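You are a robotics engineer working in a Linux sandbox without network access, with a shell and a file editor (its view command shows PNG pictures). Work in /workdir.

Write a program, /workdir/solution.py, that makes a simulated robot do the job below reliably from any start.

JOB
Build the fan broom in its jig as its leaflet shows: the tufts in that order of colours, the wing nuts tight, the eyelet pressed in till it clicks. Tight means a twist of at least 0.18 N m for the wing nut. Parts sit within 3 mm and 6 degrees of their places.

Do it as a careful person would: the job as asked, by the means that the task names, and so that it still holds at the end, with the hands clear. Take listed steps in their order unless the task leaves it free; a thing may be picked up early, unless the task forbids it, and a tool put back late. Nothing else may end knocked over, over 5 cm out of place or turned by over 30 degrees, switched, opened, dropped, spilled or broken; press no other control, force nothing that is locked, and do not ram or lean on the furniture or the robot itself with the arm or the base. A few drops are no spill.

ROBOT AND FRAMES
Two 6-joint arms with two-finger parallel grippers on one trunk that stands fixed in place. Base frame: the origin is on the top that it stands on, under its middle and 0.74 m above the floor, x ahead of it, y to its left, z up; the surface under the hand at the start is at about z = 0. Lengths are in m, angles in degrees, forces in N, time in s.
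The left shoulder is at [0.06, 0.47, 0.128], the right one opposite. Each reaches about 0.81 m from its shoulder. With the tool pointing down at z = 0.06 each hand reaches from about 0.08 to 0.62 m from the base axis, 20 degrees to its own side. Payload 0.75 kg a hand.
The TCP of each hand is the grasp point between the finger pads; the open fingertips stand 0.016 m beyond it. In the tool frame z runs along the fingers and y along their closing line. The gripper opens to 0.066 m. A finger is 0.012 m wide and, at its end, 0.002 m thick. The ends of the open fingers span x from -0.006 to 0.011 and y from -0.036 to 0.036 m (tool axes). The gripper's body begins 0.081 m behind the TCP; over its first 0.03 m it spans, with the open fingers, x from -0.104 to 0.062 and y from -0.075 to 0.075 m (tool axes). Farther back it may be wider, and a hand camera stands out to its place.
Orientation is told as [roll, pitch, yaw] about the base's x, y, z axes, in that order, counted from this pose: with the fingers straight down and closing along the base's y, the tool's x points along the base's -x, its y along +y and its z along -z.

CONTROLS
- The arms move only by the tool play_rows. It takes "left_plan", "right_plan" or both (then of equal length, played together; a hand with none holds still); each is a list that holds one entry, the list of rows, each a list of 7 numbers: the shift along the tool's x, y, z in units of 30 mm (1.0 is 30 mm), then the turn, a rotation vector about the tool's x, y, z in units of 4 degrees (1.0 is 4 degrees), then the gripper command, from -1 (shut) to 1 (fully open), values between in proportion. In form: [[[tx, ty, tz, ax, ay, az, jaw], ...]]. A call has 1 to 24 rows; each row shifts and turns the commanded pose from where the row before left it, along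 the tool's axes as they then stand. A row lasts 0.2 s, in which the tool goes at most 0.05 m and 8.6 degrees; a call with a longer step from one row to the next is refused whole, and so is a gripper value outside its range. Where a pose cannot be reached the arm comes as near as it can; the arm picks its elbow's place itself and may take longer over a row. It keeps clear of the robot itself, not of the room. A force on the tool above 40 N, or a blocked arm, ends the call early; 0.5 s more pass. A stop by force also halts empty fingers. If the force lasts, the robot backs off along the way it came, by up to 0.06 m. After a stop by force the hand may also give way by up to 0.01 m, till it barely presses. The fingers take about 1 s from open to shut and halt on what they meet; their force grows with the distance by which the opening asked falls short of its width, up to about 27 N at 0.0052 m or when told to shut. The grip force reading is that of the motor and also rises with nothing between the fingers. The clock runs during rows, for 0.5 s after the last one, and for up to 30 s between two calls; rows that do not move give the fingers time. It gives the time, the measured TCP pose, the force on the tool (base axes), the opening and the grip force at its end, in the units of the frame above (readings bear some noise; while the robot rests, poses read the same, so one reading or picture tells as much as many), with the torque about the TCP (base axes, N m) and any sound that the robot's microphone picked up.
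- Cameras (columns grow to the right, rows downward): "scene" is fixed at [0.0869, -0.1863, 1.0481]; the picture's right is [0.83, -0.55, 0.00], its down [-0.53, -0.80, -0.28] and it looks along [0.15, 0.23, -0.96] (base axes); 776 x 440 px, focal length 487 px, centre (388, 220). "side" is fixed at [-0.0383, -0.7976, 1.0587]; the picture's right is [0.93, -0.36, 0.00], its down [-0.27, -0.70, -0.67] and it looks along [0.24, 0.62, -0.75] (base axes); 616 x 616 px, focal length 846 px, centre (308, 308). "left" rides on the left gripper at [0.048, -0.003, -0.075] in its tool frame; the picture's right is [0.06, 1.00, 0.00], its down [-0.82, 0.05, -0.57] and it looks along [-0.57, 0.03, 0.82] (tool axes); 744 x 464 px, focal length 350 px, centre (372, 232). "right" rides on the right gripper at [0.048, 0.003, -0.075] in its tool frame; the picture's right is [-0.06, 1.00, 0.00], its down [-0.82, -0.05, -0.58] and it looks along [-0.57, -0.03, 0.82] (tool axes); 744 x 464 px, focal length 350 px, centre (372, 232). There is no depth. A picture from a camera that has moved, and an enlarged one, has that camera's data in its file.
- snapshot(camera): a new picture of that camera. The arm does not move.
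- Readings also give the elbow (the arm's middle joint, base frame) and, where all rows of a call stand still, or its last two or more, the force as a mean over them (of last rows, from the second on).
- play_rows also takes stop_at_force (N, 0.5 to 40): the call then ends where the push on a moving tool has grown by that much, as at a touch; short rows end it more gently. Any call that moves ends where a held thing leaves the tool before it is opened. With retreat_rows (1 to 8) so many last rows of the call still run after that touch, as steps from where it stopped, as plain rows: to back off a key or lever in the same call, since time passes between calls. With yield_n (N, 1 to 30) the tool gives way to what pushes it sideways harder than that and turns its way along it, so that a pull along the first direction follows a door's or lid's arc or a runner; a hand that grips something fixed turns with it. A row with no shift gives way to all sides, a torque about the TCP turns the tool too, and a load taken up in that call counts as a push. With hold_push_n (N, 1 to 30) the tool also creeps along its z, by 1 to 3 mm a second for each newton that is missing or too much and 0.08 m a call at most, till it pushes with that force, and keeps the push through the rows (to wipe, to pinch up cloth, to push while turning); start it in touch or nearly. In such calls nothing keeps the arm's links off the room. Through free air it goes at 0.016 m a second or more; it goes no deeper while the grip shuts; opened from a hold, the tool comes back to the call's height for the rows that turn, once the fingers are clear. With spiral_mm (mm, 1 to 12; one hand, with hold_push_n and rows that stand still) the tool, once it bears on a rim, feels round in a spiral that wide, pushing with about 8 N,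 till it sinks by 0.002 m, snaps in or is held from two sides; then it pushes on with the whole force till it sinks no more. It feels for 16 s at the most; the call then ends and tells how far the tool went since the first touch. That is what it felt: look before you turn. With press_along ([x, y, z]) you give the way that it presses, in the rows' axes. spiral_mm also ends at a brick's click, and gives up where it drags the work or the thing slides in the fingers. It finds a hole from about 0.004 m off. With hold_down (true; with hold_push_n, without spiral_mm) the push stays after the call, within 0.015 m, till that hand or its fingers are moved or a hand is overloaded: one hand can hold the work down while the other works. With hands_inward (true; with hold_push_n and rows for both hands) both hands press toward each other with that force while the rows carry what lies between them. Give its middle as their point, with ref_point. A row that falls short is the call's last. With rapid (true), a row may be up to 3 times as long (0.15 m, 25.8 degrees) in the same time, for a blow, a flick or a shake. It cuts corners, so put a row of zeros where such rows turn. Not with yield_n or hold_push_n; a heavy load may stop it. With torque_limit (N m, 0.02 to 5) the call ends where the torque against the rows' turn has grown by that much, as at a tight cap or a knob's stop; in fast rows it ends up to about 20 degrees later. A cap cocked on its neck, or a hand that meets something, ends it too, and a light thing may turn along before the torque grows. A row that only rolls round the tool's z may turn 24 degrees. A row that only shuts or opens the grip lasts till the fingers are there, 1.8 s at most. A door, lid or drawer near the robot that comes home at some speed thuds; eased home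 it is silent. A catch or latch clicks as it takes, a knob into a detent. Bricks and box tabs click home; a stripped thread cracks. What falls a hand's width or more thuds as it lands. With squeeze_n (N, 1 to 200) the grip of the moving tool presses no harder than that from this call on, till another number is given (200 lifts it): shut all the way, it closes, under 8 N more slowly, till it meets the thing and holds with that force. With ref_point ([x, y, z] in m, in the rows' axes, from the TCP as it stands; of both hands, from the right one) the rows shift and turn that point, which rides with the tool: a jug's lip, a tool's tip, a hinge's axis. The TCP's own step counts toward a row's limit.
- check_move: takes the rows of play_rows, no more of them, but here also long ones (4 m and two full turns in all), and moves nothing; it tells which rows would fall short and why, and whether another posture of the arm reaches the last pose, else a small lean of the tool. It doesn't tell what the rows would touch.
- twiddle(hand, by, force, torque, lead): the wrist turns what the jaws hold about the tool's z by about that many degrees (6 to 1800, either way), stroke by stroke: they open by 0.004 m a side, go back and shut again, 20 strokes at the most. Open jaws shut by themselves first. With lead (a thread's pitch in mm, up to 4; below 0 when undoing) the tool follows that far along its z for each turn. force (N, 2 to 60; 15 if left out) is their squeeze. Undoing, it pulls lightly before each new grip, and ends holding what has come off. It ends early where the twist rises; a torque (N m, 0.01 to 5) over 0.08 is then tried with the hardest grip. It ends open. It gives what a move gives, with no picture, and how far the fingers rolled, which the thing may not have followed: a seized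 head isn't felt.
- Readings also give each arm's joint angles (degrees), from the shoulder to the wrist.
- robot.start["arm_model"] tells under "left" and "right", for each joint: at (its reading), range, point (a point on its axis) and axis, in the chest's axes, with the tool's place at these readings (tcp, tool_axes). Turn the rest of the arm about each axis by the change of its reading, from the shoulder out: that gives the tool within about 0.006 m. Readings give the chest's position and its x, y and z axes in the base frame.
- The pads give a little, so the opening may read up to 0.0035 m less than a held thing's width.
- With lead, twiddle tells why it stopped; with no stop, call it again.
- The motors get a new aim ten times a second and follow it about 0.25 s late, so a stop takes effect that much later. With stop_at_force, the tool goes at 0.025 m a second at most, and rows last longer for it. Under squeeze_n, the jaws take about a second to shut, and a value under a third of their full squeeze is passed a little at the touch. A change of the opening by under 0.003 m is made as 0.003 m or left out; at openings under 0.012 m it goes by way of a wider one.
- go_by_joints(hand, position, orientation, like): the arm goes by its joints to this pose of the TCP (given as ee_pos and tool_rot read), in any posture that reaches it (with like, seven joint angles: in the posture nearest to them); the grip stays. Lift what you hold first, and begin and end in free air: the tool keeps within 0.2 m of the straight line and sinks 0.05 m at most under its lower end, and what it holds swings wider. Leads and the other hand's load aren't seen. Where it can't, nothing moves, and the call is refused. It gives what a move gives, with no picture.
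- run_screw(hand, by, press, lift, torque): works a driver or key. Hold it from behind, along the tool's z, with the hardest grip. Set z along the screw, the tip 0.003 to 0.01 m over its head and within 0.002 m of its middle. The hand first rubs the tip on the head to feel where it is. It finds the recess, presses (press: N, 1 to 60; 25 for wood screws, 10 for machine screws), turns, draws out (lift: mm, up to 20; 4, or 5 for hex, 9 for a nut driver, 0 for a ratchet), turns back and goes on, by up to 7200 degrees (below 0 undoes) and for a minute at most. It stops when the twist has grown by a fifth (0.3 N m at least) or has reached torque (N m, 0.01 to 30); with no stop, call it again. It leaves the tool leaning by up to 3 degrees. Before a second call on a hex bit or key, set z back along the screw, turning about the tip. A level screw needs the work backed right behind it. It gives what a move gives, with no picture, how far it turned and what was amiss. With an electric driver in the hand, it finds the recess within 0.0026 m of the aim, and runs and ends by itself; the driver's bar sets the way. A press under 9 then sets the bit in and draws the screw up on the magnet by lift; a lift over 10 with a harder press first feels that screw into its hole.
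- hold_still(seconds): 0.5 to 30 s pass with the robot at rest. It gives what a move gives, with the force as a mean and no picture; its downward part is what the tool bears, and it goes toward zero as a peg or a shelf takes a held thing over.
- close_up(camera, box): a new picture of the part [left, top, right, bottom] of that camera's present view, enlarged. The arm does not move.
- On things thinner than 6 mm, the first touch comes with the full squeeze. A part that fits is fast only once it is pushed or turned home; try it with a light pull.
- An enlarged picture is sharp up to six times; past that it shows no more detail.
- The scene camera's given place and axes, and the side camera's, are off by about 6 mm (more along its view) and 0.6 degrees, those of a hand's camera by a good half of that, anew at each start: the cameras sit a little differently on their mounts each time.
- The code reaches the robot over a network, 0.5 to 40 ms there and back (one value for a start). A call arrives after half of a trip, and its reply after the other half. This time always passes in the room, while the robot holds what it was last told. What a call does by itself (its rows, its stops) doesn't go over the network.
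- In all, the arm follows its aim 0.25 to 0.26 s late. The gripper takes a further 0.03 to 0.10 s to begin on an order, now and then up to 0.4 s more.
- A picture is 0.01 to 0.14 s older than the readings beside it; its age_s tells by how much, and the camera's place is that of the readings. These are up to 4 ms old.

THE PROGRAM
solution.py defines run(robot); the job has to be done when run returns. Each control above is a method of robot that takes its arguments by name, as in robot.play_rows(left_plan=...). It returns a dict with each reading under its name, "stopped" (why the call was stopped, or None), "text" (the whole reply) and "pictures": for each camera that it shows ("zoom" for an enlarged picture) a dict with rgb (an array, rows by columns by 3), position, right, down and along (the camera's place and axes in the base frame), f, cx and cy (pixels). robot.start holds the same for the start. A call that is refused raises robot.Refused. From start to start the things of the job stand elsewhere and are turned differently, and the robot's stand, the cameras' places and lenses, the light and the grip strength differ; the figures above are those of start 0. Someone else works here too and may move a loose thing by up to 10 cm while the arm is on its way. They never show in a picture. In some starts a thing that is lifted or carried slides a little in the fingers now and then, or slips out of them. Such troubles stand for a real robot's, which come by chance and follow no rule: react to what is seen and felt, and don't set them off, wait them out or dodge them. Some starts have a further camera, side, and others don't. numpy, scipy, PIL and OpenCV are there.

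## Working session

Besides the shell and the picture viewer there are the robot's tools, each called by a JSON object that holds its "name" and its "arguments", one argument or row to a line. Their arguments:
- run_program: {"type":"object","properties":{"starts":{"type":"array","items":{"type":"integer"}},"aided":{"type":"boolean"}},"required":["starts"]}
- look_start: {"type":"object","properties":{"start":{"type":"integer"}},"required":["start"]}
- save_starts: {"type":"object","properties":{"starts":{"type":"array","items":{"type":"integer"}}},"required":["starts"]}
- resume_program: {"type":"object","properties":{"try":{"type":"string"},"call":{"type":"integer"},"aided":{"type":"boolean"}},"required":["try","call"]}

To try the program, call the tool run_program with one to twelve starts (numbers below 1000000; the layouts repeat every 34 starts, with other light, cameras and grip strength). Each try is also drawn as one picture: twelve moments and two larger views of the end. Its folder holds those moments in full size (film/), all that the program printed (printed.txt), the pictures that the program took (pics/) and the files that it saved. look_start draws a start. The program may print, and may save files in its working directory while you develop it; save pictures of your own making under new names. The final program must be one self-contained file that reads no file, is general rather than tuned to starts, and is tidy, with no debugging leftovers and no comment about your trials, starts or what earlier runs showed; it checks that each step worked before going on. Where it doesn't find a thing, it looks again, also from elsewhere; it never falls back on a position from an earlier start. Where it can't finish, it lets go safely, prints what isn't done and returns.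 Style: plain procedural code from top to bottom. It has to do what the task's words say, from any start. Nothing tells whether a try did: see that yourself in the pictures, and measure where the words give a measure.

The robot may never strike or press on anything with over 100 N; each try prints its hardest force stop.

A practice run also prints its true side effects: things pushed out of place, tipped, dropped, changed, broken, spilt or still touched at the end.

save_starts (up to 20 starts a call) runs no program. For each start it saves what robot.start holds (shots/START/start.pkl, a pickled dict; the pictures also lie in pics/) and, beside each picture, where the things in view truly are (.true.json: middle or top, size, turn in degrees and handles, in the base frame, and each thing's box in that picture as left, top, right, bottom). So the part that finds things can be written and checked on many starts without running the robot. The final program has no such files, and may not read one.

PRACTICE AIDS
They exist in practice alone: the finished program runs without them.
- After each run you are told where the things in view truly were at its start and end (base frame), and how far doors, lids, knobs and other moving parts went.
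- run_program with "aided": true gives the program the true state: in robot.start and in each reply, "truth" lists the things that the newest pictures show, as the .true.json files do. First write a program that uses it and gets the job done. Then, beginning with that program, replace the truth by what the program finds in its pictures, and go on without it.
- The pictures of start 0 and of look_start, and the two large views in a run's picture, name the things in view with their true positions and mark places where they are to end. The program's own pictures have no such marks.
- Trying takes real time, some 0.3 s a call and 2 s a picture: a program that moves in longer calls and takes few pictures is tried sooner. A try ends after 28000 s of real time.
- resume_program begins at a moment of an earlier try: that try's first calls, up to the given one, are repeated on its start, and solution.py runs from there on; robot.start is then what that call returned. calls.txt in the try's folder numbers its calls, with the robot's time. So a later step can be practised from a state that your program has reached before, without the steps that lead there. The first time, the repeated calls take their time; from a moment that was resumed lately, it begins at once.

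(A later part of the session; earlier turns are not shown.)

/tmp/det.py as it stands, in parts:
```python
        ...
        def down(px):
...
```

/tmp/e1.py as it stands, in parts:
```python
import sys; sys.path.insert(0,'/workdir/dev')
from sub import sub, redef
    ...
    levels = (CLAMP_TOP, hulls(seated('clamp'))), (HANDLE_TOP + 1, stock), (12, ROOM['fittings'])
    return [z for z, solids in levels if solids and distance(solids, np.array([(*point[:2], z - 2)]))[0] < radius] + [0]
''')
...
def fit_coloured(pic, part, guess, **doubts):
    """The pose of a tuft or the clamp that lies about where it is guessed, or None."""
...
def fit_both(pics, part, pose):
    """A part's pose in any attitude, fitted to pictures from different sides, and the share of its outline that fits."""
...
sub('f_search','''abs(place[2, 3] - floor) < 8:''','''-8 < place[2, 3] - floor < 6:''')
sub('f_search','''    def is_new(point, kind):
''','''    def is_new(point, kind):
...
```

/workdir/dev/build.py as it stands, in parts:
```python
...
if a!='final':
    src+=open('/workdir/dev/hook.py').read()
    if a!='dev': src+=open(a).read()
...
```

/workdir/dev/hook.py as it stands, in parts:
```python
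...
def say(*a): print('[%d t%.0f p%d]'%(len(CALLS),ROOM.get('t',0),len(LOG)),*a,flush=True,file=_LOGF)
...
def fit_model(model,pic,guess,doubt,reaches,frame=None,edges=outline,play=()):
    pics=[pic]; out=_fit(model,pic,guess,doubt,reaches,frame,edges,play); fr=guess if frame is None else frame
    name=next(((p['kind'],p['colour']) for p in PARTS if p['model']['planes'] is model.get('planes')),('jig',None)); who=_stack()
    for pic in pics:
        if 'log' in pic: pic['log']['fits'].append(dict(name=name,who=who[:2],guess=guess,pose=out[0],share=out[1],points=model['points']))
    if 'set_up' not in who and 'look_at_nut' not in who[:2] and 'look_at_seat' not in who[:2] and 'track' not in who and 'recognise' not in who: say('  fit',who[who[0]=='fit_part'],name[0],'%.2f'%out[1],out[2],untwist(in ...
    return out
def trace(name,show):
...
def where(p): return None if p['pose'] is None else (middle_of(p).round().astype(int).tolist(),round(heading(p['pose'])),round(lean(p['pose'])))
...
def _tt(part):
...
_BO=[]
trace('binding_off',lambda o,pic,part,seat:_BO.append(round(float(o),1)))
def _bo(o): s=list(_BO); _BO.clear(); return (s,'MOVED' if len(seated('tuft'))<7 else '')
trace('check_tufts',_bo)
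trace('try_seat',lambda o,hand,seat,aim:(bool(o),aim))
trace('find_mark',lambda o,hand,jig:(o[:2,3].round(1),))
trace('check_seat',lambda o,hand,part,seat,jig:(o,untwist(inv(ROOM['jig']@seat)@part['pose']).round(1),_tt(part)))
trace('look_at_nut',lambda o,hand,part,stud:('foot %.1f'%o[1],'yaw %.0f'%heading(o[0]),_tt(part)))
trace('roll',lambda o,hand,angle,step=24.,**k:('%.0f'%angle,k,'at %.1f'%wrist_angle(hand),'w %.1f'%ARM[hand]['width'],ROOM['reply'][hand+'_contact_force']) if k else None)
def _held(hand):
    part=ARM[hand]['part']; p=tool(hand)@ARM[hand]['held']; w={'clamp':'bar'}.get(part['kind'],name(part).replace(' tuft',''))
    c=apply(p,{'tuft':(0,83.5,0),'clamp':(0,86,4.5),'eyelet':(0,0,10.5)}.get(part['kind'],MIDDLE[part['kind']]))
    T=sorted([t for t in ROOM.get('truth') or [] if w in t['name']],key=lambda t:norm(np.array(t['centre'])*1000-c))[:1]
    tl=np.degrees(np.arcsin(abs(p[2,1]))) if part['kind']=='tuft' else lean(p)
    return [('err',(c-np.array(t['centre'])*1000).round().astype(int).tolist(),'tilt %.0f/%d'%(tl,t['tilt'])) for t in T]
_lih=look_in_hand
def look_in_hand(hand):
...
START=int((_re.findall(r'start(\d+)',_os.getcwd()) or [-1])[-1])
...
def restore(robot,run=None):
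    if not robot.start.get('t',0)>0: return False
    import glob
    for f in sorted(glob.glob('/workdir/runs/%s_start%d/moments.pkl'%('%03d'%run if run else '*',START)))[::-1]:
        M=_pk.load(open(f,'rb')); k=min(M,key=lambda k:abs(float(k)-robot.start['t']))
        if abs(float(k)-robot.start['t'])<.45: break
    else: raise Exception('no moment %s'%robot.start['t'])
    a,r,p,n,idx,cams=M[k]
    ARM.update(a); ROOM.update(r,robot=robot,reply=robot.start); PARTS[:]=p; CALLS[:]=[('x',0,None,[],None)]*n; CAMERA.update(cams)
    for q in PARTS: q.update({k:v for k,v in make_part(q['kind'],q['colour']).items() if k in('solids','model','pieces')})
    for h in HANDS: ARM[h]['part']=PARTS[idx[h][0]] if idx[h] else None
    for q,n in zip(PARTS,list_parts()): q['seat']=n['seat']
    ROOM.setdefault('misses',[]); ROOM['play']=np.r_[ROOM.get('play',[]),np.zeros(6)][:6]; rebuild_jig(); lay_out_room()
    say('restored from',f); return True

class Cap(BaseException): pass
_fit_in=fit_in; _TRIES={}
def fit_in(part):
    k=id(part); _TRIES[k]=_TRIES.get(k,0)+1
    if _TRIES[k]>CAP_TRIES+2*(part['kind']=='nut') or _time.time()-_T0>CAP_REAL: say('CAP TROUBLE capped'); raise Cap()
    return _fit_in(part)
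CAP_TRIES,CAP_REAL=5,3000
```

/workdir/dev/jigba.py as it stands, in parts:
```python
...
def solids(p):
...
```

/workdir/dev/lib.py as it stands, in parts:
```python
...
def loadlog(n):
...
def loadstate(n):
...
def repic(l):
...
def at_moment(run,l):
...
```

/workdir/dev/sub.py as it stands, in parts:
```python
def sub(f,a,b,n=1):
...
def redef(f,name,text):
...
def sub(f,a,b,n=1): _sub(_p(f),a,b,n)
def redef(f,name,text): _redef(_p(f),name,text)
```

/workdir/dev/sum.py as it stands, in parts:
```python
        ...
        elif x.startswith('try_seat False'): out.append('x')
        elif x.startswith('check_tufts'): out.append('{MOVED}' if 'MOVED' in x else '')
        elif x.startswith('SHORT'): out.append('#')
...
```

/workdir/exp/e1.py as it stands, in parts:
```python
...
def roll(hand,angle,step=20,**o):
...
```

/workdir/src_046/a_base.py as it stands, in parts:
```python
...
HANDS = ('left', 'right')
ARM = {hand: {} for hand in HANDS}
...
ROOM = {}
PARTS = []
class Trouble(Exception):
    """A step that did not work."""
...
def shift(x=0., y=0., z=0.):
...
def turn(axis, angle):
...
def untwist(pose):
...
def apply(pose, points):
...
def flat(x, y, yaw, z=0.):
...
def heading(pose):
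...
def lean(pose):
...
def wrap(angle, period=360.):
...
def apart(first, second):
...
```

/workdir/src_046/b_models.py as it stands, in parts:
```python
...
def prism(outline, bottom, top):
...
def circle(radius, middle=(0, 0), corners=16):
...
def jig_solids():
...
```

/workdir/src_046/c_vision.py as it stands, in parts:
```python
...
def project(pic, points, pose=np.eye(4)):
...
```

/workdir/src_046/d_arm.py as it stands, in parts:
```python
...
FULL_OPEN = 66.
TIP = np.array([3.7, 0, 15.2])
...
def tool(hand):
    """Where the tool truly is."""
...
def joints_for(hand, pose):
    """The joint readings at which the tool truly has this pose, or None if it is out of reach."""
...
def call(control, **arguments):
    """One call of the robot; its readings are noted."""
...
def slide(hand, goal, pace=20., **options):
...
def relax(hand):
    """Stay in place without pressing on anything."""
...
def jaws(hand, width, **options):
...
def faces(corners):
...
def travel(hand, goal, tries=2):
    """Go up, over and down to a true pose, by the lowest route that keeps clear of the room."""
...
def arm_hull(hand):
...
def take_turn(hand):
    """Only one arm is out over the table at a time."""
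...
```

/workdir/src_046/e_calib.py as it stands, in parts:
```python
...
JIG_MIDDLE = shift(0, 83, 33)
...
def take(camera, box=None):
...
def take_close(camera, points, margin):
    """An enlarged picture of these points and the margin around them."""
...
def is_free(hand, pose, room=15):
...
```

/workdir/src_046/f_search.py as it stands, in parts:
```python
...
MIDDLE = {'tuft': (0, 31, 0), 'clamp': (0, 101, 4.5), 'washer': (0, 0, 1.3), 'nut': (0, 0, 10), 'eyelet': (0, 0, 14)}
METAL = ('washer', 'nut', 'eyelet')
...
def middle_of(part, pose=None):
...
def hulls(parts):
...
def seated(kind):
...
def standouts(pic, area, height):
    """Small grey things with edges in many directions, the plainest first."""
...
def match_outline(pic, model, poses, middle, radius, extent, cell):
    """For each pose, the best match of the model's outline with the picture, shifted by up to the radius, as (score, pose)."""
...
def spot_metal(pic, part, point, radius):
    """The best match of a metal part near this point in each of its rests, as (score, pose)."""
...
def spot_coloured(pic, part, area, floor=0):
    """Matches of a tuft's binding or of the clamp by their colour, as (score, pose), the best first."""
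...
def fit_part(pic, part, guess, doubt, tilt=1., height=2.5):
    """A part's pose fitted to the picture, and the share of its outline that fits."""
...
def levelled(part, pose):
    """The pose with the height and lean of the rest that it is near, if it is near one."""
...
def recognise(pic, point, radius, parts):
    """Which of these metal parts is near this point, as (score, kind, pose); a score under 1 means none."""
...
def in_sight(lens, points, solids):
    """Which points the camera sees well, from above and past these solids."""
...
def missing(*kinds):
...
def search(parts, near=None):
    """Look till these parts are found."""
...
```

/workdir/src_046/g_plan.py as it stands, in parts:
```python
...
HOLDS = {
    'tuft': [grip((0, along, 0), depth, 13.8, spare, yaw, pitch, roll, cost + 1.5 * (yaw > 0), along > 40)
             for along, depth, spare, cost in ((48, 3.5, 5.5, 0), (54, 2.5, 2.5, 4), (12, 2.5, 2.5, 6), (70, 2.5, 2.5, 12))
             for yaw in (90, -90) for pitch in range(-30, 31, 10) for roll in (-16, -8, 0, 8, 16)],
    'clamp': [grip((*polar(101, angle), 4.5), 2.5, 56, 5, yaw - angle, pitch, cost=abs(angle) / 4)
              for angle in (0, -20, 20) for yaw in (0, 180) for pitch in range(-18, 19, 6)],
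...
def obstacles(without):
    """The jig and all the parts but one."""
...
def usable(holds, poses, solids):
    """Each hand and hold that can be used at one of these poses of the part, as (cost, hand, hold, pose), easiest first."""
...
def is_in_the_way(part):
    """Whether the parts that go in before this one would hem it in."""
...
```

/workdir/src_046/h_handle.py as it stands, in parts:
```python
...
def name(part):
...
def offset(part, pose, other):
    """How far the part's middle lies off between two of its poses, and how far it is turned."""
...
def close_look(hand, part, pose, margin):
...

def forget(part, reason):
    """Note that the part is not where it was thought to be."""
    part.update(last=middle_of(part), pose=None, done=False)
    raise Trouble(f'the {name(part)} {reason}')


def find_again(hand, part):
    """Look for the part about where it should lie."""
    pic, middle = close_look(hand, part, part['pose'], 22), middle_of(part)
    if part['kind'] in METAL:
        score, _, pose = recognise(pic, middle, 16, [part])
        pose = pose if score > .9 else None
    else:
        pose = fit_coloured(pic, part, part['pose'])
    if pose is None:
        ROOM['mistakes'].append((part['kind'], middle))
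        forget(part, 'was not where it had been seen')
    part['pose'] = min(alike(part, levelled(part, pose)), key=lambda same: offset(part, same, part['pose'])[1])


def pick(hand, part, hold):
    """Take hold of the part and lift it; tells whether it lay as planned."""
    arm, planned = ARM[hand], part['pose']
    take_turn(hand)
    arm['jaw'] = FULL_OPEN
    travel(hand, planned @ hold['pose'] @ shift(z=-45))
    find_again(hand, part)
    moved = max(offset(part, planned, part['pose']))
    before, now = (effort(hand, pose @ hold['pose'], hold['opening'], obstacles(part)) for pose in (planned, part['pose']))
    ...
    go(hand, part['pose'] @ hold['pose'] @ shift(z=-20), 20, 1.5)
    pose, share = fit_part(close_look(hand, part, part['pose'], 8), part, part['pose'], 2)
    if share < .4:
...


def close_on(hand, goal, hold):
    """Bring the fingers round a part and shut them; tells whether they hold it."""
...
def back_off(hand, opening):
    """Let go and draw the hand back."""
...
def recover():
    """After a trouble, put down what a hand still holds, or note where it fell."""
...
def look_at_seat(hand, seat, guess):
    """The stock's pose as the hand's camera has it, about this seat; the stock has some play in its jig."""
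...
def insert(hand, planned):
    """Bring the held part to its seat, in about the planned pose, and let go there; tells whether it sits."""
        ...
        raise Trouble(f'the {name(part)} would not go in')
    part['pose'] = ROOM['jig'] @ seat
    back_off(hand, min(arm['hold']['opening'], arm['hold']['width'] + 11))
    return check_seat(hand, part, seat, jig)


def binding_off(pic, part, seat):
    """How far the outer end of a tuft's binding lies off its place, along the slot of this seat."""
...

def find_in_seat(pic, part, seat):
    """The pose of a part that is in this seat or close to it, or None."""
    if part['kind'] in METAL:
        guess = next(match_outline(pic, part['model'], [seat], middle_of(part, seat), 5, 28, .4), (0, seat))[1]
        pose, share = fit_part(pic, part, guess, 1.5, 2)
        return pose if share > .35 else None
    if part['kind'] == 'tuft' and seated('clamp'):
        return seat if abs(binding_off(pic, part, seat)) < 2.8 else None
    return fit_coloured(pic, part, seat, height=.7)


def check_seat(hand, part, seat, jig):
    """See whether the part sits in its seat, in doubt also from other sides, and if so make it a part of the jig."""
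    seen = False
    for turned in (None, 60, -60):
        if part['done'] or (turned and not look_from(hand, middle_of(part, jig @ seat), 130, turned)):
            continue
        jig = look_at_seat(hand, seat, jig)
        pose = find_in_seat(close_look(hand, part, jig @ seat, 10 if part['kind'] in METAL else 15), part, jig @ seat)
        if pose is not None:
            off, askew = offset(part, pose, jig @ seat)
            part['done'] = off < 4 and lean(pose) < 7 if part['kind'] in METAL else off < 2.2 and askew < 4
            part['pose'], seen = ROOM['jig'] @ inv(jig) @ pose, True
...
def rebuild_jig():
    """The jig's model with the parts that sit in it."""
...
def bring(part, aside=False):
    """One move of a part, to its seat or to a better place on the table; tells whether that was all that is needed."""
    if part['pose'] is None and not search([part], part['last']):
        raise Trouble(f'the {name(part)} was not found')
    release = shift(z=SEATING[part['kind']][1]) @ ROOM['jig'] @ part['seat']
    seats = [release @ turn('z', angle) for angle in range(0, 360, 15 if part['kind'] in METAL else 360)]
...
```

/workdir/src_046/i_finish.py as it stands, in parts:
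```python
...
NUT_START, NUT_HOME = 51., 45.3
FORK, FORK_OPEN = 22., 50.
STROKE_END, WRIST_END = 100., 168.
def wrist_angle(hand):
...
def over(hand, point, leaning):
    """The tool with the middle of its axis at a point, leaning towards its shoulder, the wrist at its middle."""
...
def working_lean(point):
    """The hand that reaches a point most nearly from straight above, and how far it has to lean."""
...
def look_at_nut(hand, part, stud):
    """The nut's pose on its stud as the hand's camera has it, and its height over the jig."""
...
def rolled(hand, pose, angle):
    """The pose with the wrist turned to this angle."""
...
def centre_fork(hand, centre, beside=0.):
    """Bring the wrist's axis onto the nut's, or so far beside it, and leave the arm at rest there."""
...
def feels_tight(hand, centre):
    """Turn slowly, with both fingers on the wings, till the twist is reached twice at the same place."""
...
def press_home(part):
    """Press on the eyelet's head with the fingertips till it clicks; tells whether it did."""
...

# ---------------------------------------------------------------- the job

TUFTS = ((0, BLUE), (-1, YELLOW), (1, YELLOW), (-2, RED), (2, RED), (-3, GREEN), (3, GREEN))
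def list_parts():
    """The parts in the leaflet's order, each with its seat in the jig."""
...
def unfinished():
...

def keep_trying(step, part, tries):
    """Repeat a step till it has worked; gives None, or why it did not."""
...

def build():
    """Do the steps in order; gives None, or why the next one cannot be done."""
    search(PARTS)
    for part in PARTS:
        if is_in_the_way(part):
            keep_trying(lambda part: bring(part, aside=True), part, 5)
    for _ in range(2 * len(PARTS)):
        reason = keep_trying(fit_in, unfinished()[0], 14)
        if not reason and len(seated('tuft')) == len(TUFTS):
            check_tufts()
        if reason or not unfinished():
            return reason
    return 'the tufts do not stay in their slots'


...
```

```bash
cd /workdir; python3 - <<'EOF'
s=open('/tmp/e1.py').read()
s=s[:s.index("sub('f_search','''    def is_new(point, kind):")]
s+='''
redef('f_search','scan',"""def scan(camera, cells):
    \\"\\"\\"Take a picture and enter the missing parts that it shows among these cells.\\"\\"\\"
    pic = take(camera)
    screens = ROOM['tall'] + [faces(arm_hull(hand)) for hand in HANDS if hand != camera]
    shown = in_sight(pic, cells, screens)
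    if not shown.any():
        return
    area = np.c_[cells[shown, :2].min(0) - 15, cells[shown, :2].max(0) + 15].ravel()

    def is_new(point):
        known = hulls(part for part in PARTS if not part['done'])
        return (norm(cells[:, :2] - point[:2], axis=1).min() < 25 and in_sight(pic, point[None], screens)[0]
                and (not known or distance(known, point[None])[0] > 2))

    def is_mistaken(point, kind):
        return sum(norm(point[:2] - place[:2]) < 12 for what, place in ROOM['mistakes'] if what == kind) > (camera in HANDS)

    def enter(score, kind, pose):
        for part in missing(kind)[:1]:
            middle = middle_of(part, pose)
            if score > 1.05 + .25 * is_by_straw(middle) and is_new(middle) and (score > 1.5 or not is_mistaken(middle, kind)):
                part['pose'] = levelled(part, pose)

    for part in sorted(missing('clamp', 'tuft'), key=lambda part: part['kind']):
        spots = ((pose, middle_of(part, pose)) for score, pose in spot_coloured(without_twins(pic, part), part, area) if score > .5)
        part['pose'] = next((pose for pose, middle in spots if is_new(middle) and not is_mistaken(middle, part['kind'])), None)
    closes, doubtful = [], []
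    for point in list(filter(is_new, standouts(pic, area, 9)))[:40]:
        if missing(*METAL) and is_new(point):
            around = point + prism(circle(32, corners=4), 0, 0)
            if not any(is_framed(close, project(close, around)[0]).all() for close in closes):
                closes.append(without_twins(take_close(camera, around, 8), missing(*METAL)[0]))
            close = max(closes, key=lambda close: is_framed(close, project(close, around)[0]).sum())
            doubtful.append(recognise(close, point, 14, missing(*METAL)))
            if doubtful[-1][0] > 1.4:
                enter(*doubtful.pop())
    for match in sorted(doubtful, key=lambda match: -match[0]):
        enter(*match)
""")
sub('f_search','def scan(camera',"""def is_by_straw(point):
    \\"\\"\\"Whether a point is at the straw of a seated tuft, whose tips are easily taken for metal.\\"\\"\\"
    return any(norm(apply(part['pose'], (0, 145, 0))[:2] - point[:2]) < 55 for part in seated('tuft'))


def scan(camera""")
redef('c_vision','in_view',"""def is_framed(pic, pixels):
    return (pixels > 3).all(-1) & (pixels < np.subtract(pic['free'].shape[::-1], 3)).all(-1)


def in_view(pic, pixels):
    inside = is_framed(pic, pixels)
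    u, v = np.moveaxis(np.where(inside[..., None], pixels, 0).astype(int), -1, 0)
    return inside & (pic['free'][v, u] > 0)
""")
'''
open('/tmp/e1.py','w').write(s)
EOF
python3 /tmp/e1.py
cat > /tmp/e2.py <<'EOF'
import sys; sys.path.insert(0,'/workdir/dev')
from sub import sub, redef
H='h_handle'
sub(H,'''def forget(part, reason):''','''def clear_look(hand, part, margin):
    """A close look at a loose part, without what may stand between it and the camera."""
    pic = close_look(hand, part, part['pose'], margin)
    sight = np.c_[np.vstack([apply(part['pose'], part['model']['points']), pic['pose'][:3, 3]]).T].T
    bodies = [apply(ROOM['jig'], corners) for corners, _ in jig_solids()]
    return without(pic, [body for body in bodies if (apply_faces(faces(body), sight).min(0) < -4).all()], 1.5)


def forget(part, reason):''')
sub(H,'''    sight = np.c_[np.vstack([apply(part['pose'], part['model']['points']), pic['pose'][:3, 3]]).T].T
''','''    sight = np.vstack([apply(part['pose'], part['model']['points']), pic['pose'][:3, 3]])
''')
sub(H,'apply_faces(faces(body), sight)','beyond(faces(body), sight)')
redef('d_arm','distance','''def beyond(planes, points):
    """How far each point lies outside each face."""
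    return points @ planes[:, :3].T + planes[:, 3]


def distance(solids, points):
    """About how far each point is from the nearest of some convex solids, given by their faces."""
    firsts = np.cumsum([0] + [len(solid) for solid in solids[:-1]])
    return np.maximum.reduceat(beyond(np.vstack(solids), points), firsts, axis=1).min(1)
''')
sub(H,"pic, middle = close_look(hand, part, part['pose'], 22), middle_of(part)","pic, middle = clear_look(hand, part, 22), middle_of(part)")
sub(H,"pose, share = fit_part(close_look(hand, part, part['pose'], 8), part, part['pose'], 2)","pose, share = fit_part(clear_look(hand, part, 8), part, part['pose'], 2)")
sub(H,'''    part['pose'] = ROOM['jig'] @ seat
    back_off(hand, min(arm['hold']['opening'], arm['hold']['width'] + 11))
    return check_seat(hand, part, seat, jig)
''','''    part.update(last=middle_of(part, jig @ seat), pose=None)
    back_off(hand, min(arm['hold']['opening'], arm['hold']['width'] + 11))
    return check_seat(part, seat, jig, itertools.chain([hand], views_of(part['last'], 130, (60, -60), 2)))
''')
redef(H,'find_in_seat','''def find_in_seat(pic, part, seat):
    """The pose of a part that is in this seat or close to it, or None. A nut may be turned any way, and screwed down."""
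    if part['kind'] in METAL:
        is_nut = part['kind'] == 'nut'
        seat, yaws = seat @ shift(z=-2.7 * is_nut), range(0, 180, 10 if is_nut else 180)
        matches = match_outline(pic, part['model'], [seat @ turn('z', yaw) for yaw in yaws], middle_of(part, seat), 6, 28, .45)
        guesses = [max(matches, key=lambda match: match[0], default=(0, seat))[1]]
        guesses += [seat @ flat(0, 0, heading(inv(seat) @ guesses[0]) + yaw, z) for yaw in yaws[::2] for z in (-3, 3) if is_nut]
        pose, share = max((fit_part(pic, part, guess, 1.5, 2 - is_nut) for guess in guesses), key=lambda fit: fit[1])
        return pose if share > .35 + .05 * is_nut else None
    if part['kind'] == 'tuft' and seated('clamp'):
        return seat if -4 < binding_off(pic, part, seat) < 19 else None
    return fit_coloured(pic, part, seat, height=.7)


def sits(part, pose, seat):
    """Whether the part, seen in this pose, is in the seat. A metal part is on its stud or in its hole, or else well off."""
    miss = middle_of(part, pose) - middle_of(part, seat)
    if part['kind'] in METAL:
        return norm(miss[:2]) < 4 and miss[2] < 4 and lean(pose) < 7
    return norm(miss) < 2.2 and offset(part, pose, seat)[1] < 4
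''')
redef(H,'check_seat','''def check_seat(part, seat, jig, views):
    """See whether the part sits in its seat, from these views till it is seen there, and if so make it a part of the jig."""
    for hand in views:
        jig = look_at_seat(hand, seat, jig)
        pose = find_in_seat(close_look(hand, part, jig @ seat, 12 if part['kind'] in METAL else 15), part, jig @ seat)
        if pose is not None:
            part.update(pose=ROOM['jig'] @ inv(jig) @ pose, done=sits(part, pose, jig @ seat))
        if part['done']:
            break
    rebuild_jig()
    return part['done']


def claim_seat(part, point):
    """A lost part may have dropped into a free seat at this point; then that seat becomes its own."""
    for other in PARTS:
        place = middle_of(other, ROOM['jig'] @ other['seat'])
        if name(other) == name(part) and not other['done'] and norm((place - point)[:2]) < 18:
            if check_seat(part, other['seat'], ROOM['jig'], views_of(place, 130, (0, 60, -60), 3)):
                part['seat'], other['seat'] = other['seat'], part['seat']
                rebuild_jig()
            return


def inspect(part):
    """Fit a part that may have fallen onto something, at any height and lean, as it looks from two sides."""
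    middle, pics = middle_of(part), []
    if distance(obstacles(part), np.array([(*middle[:2], 6)]))[0] > (40 if part['kind'] in METAL else 130):
        return
    for hand in views_of(np.r_[middle[:2], 20], 170, (75, -75, 0), 2):
        pics.append(take_close(hand, np.vstack([apply(shift(z=z) @ part['pose'], part['model']['points']) for z in (0, 30)]), 30))
    guesses = [part['pose']] + [pose for pic in pics for floor in (0, 12, 22, 33, 43) for pose in guesses_near(pic, part, middle, floor, 25)]
    pose, share = max((fit_both(pics, part, guess) for guess in guesses if pics), key=lambda fit: fit[1], default=(None, 0))
    if share > .4:
        part['pose'] = levelled(part, pose)


def find_lost(part):
    """Look for a part in the seat where it was last seen, if it was at one, then around there and everywhere."""
    if part['last'] is not None:
        claim_seat(part, part['last'])
    if part['pose'] is None:
        if not search([part], part['last']):
            raise Trouble(f'the {name(part)} was not found')
        inspect(part)
        claim_seat(part, middle_of(part))
''')
redef(H,'check_tufts','')
sub(H,'''    if part['pose'] is None and not search([part], part['last']):
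        raise Trouble(f'the {name(part)} was not found')
''','''    if part['pose'] is None:
        find_lost(part)
    if part['done']:
        return True
''')
sub(H,"    part.update(last=middle_of(part), pose=None, done=False)\n    raise","    part.update(last=middle_of(part), pose=None, done=False)\n    rebuild_jig()\n    raise")

F='i_finish'
redef(F,'look_at_nut','''def look_at_nut(hand, part):
    """The nut's pose on its stud as the hand's camera has it, and its height over the jig."""
    jig = look_at_seat(hand, part['seat'], ROOM['jig'])
    pose = find_in_seat(close_look(hand, part, jig @ part['seat'], 12), part, jig @ part['seat'])
    if pose is None:
        forget(part, 'was not seen on its stud')
    part['pose'] = ROOM['jig'] @ inv(jig) @ pose
    return pose, (inv(jig) @ pose)[2, 3]
''')
redef(F,'tighten','''def fork_on(part, wrist):
    """Lower the open fingers on either side of a nut's wings, the wrist within 90 degrees of this angle.

    Gives the hand and its pose on the nut's axis.
    """
    stud = ROOM['jig'] @ shift(*part['seat'][:2, 3])
    hand, leaning = working_lean(apply(stud, (0, 0, 53)))
    height = 60 + leaning / 10
    take_turn(hand)
    ARM[hand]['jaw'] = FULL_OPEN
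    travel(hand, over(hand, apply(stud, (0, 0, height)), leaning) @ shift(z=7 - TIP[2] - 30))
    pose, foot = look_at_nut(hand, part)
    centre = over(hand, apply(pose, (0, 0, height - foot)), leaning) @ shift(z=7 - TIP[2])
    along = rolled(hand, centre, wrap(heading(inv(rolled(hand, centre, 0)) @ pose) - wrist, 180) + wrist)
    ARM[hand]['jaw'] = FORK_OPEN
    slide(hand, along @ shift(z=-30))
    slide(hand, along, 6)
    return hand, centre


def tighten(part):
    """Spin a nut down with the fingers as a fork beside its wings, and make it tight; tells whether it is."""
    hand, centre = fork_on(part, -10)
    for _ in range(18):
        centre_fork(hand, centre)
        jaws(hand, FORK)
        stop = 'askew' if ARM[hand]['width'] > FORK + 3 else roll(hand, STROKE_END - wrist_angle(hand), 9, torque_limit=.1)
        if stop:
            break
        roll(hand, -20)
        jaws(hand, FORK_OPEN)
        roll(hand, -180)
    tight = 'torque' in (stop or '') and feels_tight(hand, centre)
    roll(hand, -20)
    back_off(hand, FORK_OPEN)
    return look_at_nut(hand, part)[1] < NUT_HOME + 1.8 and tight


def loosen(part):
    """Undo a nut by about a quarter turn."""
    part['fast'] = False
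    hand, centre = fork_on(part, 75)
    centre_fork(hand, centre)
    jaws(hand, FORK)
    roll(hand, -30, 9)
    centre_fork(hand, centre, -2.5)
    roll(hand, -120, 5)
    roll(hand, 20)
    back_off(hand, FORK_OPEN)
''')
sub(F,'''# ---------------------------------------------------------------- the job
''','''# ---------------------------------------------------------------- keeping the tufts in their slots

CREEP = 2.


def stray_tufts():
    """The tufts that lie off the ends of their slots as seen from every side; each notes by how much."""
    tufts = seated('tuft')
    offs = np.full(len(tufts), np.inf)
    for hand in views_of(apply(ROOM['jig'], (0, 130, 30)), 200, (0, 70, -70), 3):
        jig = look_at_seat(hand, JIG_MIDDLE, ROOM['jig'])
        pic = take_close(hand, np.array([apply(jig @ part['seat'], (0, 60, 0)) for part in tufts]), 30)
        seen = np.array([binding_off(pic, part, jig @ part['seat']) for part in tufts])
        seen -= np.clip(np.median(seen), -2.2, -.4)
        offs = np.where(np.abs(seen) < np.abs(offs), seen, offs)
        if np.abs(offs).max() < CREEP:
            break
    for part, off in zip(tufts, offs):
        part['off'] = off
    return [part for part in tufts if CREEP <= abs(part['off']) < np.inf and part['pushes'] < 4]


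def push_in(part):
    """Take a tuft that has crept outward by its binding, and push it back to the end of its slot."""
    part['pushes'] += 1
    crept = part['seat'] @ shift(y=part['off'])
    for _, hand, hold, pose in usable([hold for hold in HOLDS['tuft'] if hold['seats']], [ROOM['jig'] @ crept], obstacles(part))[:1]:
        take_turn(hand)
        ARM[hand]['jaw'] = FULL_OPEN
        travel(hand, pose @ hold['pose'] @ shift(z=-45))
        pose = look_at_seat(hand, part['seat'], ROOM['jig']) @ crept
        if close_on(hand, pose @ hold['pose'], hold):
            slide(hand, shift(*-pose[:3, 1] * (part['off'] + 2)) @ tool(hand), 1.5)
            relax(hand)
        back_off(hand, hold['opening'])


def mend_tufts():
    """Push back the tufts that the work has shaken outward, and note those that are gone; tells whether all were in place.

    A tight nut pinches the tufts near it, so the nearest one is loosened first.
    """
    astray = stray_tufts()
    for part in astray[:1]:
        tight = [nut for nut in seated('nut') if nut['fast']]
        if tight:
            loosen(min(tight, key=lambda nut: apart(nut['seat'], part['seat'])))
    for part in astray:
        if not 0 < part['off'] < 19:
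            forget(part, 'is no longer in its slot')
        push_in(part)
    return not astray


# ---------------------------------------------------------------- the job
''')
redef(F,'fit_in','''def advance(part):
    """Seat a part or, if it sits, make it fast; tells whether that worked."""
    if not part['done']:
        ROOM['heard'] = ''
        return bring(part)
    part['fast'] = tighten(part) if part['kind'] == 'nut' else press_home(part)
    return part['fast']
''')
redef(F,'keep_trying','''def keep_trying(tries, step, *arguments):
    """Repeat a step till it has worked; gives None, or why it did not."""
    reason = 'the tries are used up'
    for _ in range(tries):
        try:
            recover()
            if step(*arguments):
                return None
        except Trouble as trouble:
            reason = str(trouble)
    return reason
''')
redef(F,'build','''def build():
    """Do the steps in order; gives None, or why the next one cannot be done."""
    search(PARTS)
    for part in PARTS:
        if is_in_the_way(part):
            keep_trying(5, bring, part, True)
    for _ in range(4 * len(PARTS)):
        reason = keep_trying(14, advance, unfinished()[0])
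        if not reason:
            keep_trying(5, lambda: len(seated('tuft')) < len(TUFTS) or mend_tufts())
        if reason or not unfinished():
            return reason
    return 'the parts do not stay in their places'
''')
# ---- hook
K='dev/hook.py'
sub(K,"""_BO=[]
trace('binding_off',lambda o,pic,part,seat:_BO.append(round(float(o),1)))
def _bo(o): s=list(_BO); _BO.clear(); return (s,'MOVED' if len(seated('tuft'))<7 else '')
trace('check_tufts',_bo)
""","""_BO=[]
trace('binding_off',lambda o,pic,part,seat:_BO.append(round(float(o),1)))
def _bo(o): s=list(_BO); _BO.clear(); return (s,*(['ASTRAY',[(PARTS.index(p) if 0 else [q is p for q in PARTS].index(True),round(p['off'],1)) for p in o]] if o else []))
trace('stray_tufts',_bo)
trace('inspect',lambda o,part:(where(part),part['pose'][2,:3].round(2),_near(part)))
trace('fit_both',lambda o,pics,part,pose:(middle_of(part,pose).round(),'->',middle_of(part,o[0]).round(),'%.2f'%o[1]))
trace('claim_seat',lambda o,part,point:(part['done'],) if part['done'] else None)
trace('push_in',lambda o,part:(round(part['off'],1),'w %.1f'%min(ARM[h]['width'] for h in HANDS)))
trace('loosen',lambda o,part:(where(part),_tt(part)))
def _near(part):
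    w={'clamp':'bar'}.get(part['kind'],name(part).replace(' tuft',''))
    c=apply(part['pose'],{'tuft':(0,83.5,0),'clamp':(0,86,4.5),'eyelet':(0,0,10.5)}.get(part['kind'],MIDDLE[part['kind']]))
    T=sorted([t for t in ROOM.get('truth') or [] if w in t['name']],key=lambda t:norm(np.array(t['centre'])*1000-c))[:1]
    return [('err',(c-np.array(t['centre'])*1000).round().astype(int).tolist(),t['yaw'],t['tilt']) for t in T]
""")
sub(K,"""trace('check_seat',lambda o,hand,part,seat,jig:(o,untwist(inv(ROOM['jig']@seat)@part['pose']).round(1),_tt(part)))""","""trace('check_seat',lambda o,part,seat,jig,views:(o,'unseen' if part['pose'] is None else untwist(inv(ROOM['jig']@seat)@part['pose']).round(1),_tt(part)))""")
sub(K,"trace('look_at_nut',lambda o,hand,part,stud:","trace('look_at_nut',lambda o,hand,part:")
sub(K,"""_fit_in=fit_in; _TRIES={}
def fit_in(part):
    k=id(part); _TRIES[k]=_TRIES.get(k,0)+1
    if _TRIES[k]>CAP_TRIES+2*(part['kind']=='nut') or _time.time()-_T0>CAP_REAL: say('CAP TROUBLE capped'); raise Cap()
    return _fit_in(part)
CAP_TRIES,CAP_REAL=5,3000""","""_advance=advance; _TRIES={}
def advance(part):
    k=id(part); _TRIES[k]=_TRIES.get(k,0)+1
    if _TRIES[k]>CAP_TRIES+5*(part['kind']=='nut') or _time.time()-_T0>CAP_REAL: say('CAP TROUBLE capped'); raise Cap()
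    return _advance(part)
CAP_TRIES,CAP_REAL=6,4500""")
sub(K,"and 'track' not in who and 'recognise' not in who","and 'track' not in who and 'recognise' not in who and 'fit_both' not in who and not (name[0]=='nut' and 'find_in_seat' in who)")
sub(K,"    for q,n in zip(PARTS,list_parts()): q['seat']=n['seat']\n","    for q,n in zip(PARTS,list_parts()): q.update(seat=n['seat'],fast=q['fast'] or n['fast']); q.setdefault('off',0.); q.setdefault('pushes',0)\n")
sub('dev/sum.py',"""x.startswith('check_tufts'): out.append('{MOVED}' if 'MOVED' in x else '')""","""x.startswith('stray_tufts'): out.append('{%s}'%re.sub(r'np.float64|[ ()]','',x.split('ASTRAY')[1].split('cpu')[0]) if 'ASTRAY' in x else '')
        elif x.startswith('push_in'): out.append('>')
        elif x.startswith('loosen'): out.append('L')
        elif x.startswith('inspect'): out.append('I')""")
EOF
python3 /tmp/e2.py; cat dev/build.py; grep -n "apart(" src/*.py | head
```

```text
import sys,glob
# usage: build.py final | build.py dev | build.py EXPFILE
src=''.join(open(f).read() for f in sorted(glob.glob('/workdir/src/[a-z]_*.py')))
a=sys.argv[1]
if a!='final':
    src+=open('/workdir/dev/hook.py').read()
    if a!='dev': src+=open(a).read()
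    src+='''
_run=run
def run(robot):
    try: _run(robot)
    except Cap: print('capped')
    finally: dump()
'''
open('/workdir/solution.py','w').write(src.rstrip('\n')+'\n')
compile(src,'solution.py','exec'); print('built',src.count('\n'),'lines')
src/a_base.py:70:def apart(first, second):
src/i_finish.py:184:            loosen(min(tight, key=lambda nut: apart(nut['seat'], part['seat'])))
```

```bash
cd /workdir; cat > /tmp/e3.py <<'EOF'
import sys; sys.path.insert(0,'/workdir/dev')
from sub import sub, redef
sub('h_handle','''                part['seat'], other['seat'] = other['seat'], part['seat']
                rebuild_jig()
''','''                part['seat'], other['seat'] = other['seat'], part['seat']
''')
F='i_finish'
sub(F,'''        if np.abs(offs).max() < CREEP:
            break''','''        if np.abs(offs).max() < CREEP:
            break''')
sub(F,"if CREEP <= abs(part['off']) < np.inf and part['pushes'] < 4]","if (CREEP <= part['off'] < np.inf or part['off'] < -4) and part['pushes'] < 4]")
sub(F,"""    part['pushes'] += 1
    crept""","""    crept""")
sub(F,"""        if not 0 < part['off'] < 19:
""","""        part['pushes'] += 1
        if not (0 < part['off'] < 19 and seated('clamp')):
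""")
sub(F,"""    print(f'Not done: {", ".join(map(name, unfinished()))}; {reason}.' if unfinished() else 'The broom is built.')""",
"""    left = unfinished() + [part for part in seated('tuft') if abs(part['off']) > 3]
    print(f'Not done: {", ".join(map(name, left))}; {reason or "not at the end of its slot"}.' if left else 'The broom is built.')""")
EOF
python3 /tmp/e3.py; dev/py <<'EOF'
R=(44,1); L=loadlog(R); loadstate(R)
for i in (181,184):
    l=L[i]; at_moment(R,l); pic=repic(l)
    part=[p for p in PARTS if p['kind']=='nut' and p['pose'] is not None and norm(middle_of(p)[:2]-(346,-172))<9][0]
    close_look=lambda *a:pic
    for f in (lambda:pic, lambda:clear_look('right',part,22)):
        p=f(); t=time.time(); s,k,pose=recognise(p,middle_of(part),16,[part])
        print(i,round(s,2),p['free'].mean().round(2),None if pose is None else (middle_of(part,pose).round(1),heading(pose).round(),offset(part,pose,part['pose'])), [round(m[0],2) for m in spot_metal(p,part,middle_of(part),16)], fit_part(p,part,part['pose'],2)[1])
EOF
```

```text
Traceback (most recent call last):
  File "/tmp/snip11605.py", line 6, in <module>
    part=[p for p in PARTS if p['kind']=='nut' and p['pose'] is not None and norm(middle_of(p)[:2]-(346,-172))<9][0]
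         ~~~~~~~~~~~~~~~~~~~~~~~~~~~~~~~~~~~~~~~~~~~~~~~~~~~~~~~~~~~~~~~~~~~~~~~~~~~~~~~~~~~~~~~~~~~~~~~~~~~~~~~~^^^
IndexError: list index out of range
```

```bash
cd /workdir; dev/py <<'EOF'
R=(44,1); L=loadlog(R); loadstate(R)
for i in (181,184):
    l=L[i]; at_moment(R,dict(l,call=l['call']-1)); pic=repic(l)
    part=[p for p in PARTS if p['kind']=='nut' and p['pose'] is not None and norm(middle_of(p)[:2]-(346,-172))<9][0]
    close_look=lambda *a:pic
    for f in (lambda:pic, lambda:clear_look('right',part,22)):
        p=f(); t=time.time(); s,k,pose=recognise(p,middle_of(part),16,[part])
        print(i,round(s,2),p['free'].mean().round(2),None if pose is None else (middle_of(part,pose).round(1),round(heading(pose)),offset(part,pose,part['pose'])), [round(float(m[0]),2) for m in spot_metal(p,part,middle_of(part),16)], fit_part(p,part,part['pose'],2)[1])
EOF
```

```text
181 0.85 0.94 (array([ 345.9, -172.1,    6.9]), -162, (np.float64(0.33294267296270985), np.float64(0.4810165751003912))) [0.2, 0.17, 0.19, 0.16, 0.21, 0.35, 0.32, 0.27, 0.23, 0.32] 0.49557522123893805
181 0.0 0.66 None [0.0, 0.17, 0.14, 0.22, 0.15, 0.28, 0.27, 0.2, 0.2, 0.2] 0.9642857142857143
184 0.6 0.94 (array([ 336.7, -163.6,    6.7]), 85, (np.float64(13.914368359275473), np.float64(112.95844680739721))) [0.23, 0.0, 0.25, 0.21, 0.28, 0.28, 0.33, 0.35, 0.34, 0.26] 0.4377880184331797
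184 0.0 0.62 None [0.15, 0.14, 0.14, 0.15, 0.13, 0.24, 0.22, 0.2, 0.19, 0.17] 1.0
```

```bash
cd /workdir; cat > /tmp/e4.py <<'EOF'
import sys; sys.path.insert(0,'/workdir/dev')
from sub import sub, redef
sub('h_handle','''        score, _, pose = recognise(pic, middle, 16, [part])
        pose = pose if score > .9 else None
''','''        score, _, pose = recognise(pic, middle, 16, [part])
        unmoved, share = fit_part(pic, part, part['pose'], 2.5, 3)
        pose = unmoved if share > max(.7, score - .25) else pose if score > .9 else None
''')
EOF
python3 /tmp/e4.py
cat > exp/drop.py <<'EOF'

# deliberate drops over the jig
import random
def drop_test(part,places,n):
    rnd=random.Random(START*7+len(CALLS))
    _ins=insert
    st=dict(n=0)
    def fake(hand,planned):
        if st['n']>=n: return _ins(hand,planned)
        st['n']+=1; arm=ARM[hand]
        for _ in range(200):
            x,y=places(rnd); yaw=rnd.uniform(-60,60)
            m=middle_of(part,tool(hand)@arm['held']); tgt=apply(ROOM['jig'],(x,y,rnd.uniform(70,90)))
            g=shift(*tgt)@turn('z',yaw)@shift(*-m)@tool(hand)
            if joints_for(hand,g) is not None and is_free(hand,g,8): break
        else: say('no drop place'); return _ins(hand,planned)
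        travel(hand,g); jaws(hand,FULL_OPEN); call('hold_still',seconds=1.5); call('snapshot',camera='scene')
        say('DROPPED TROUBLE drop',st['n'],round(x),round(y))
        raise Trouble('dropped')
    globals()['insert']=fake
    r=keep_trying(4*n+4,lambda: bring(part))
    globals()['insert']=_ins
    say('DROPTEST',name(part),r,st['n'])
    return r
_adv2=advance
def advance(part):
    i=[q is part for q in PARTS].index(True)
    if i in DROPS and not part['done']:
        places,n=DROPS.pop(i)
        r=drop_test(part,places,n)
        if r: raise Cap()
        if not DROPS: raise Cap()
        return True
    return _adv2(part)
fan=lambda r:(r.uniform(-90,90),r.uniform(100,220))
DROPS={3:(fan,3),5:(fan,3),6:(fan,2)}
EOF
python3 dev/build.py exp/drop.py
```

```text
built 2357 lines
```

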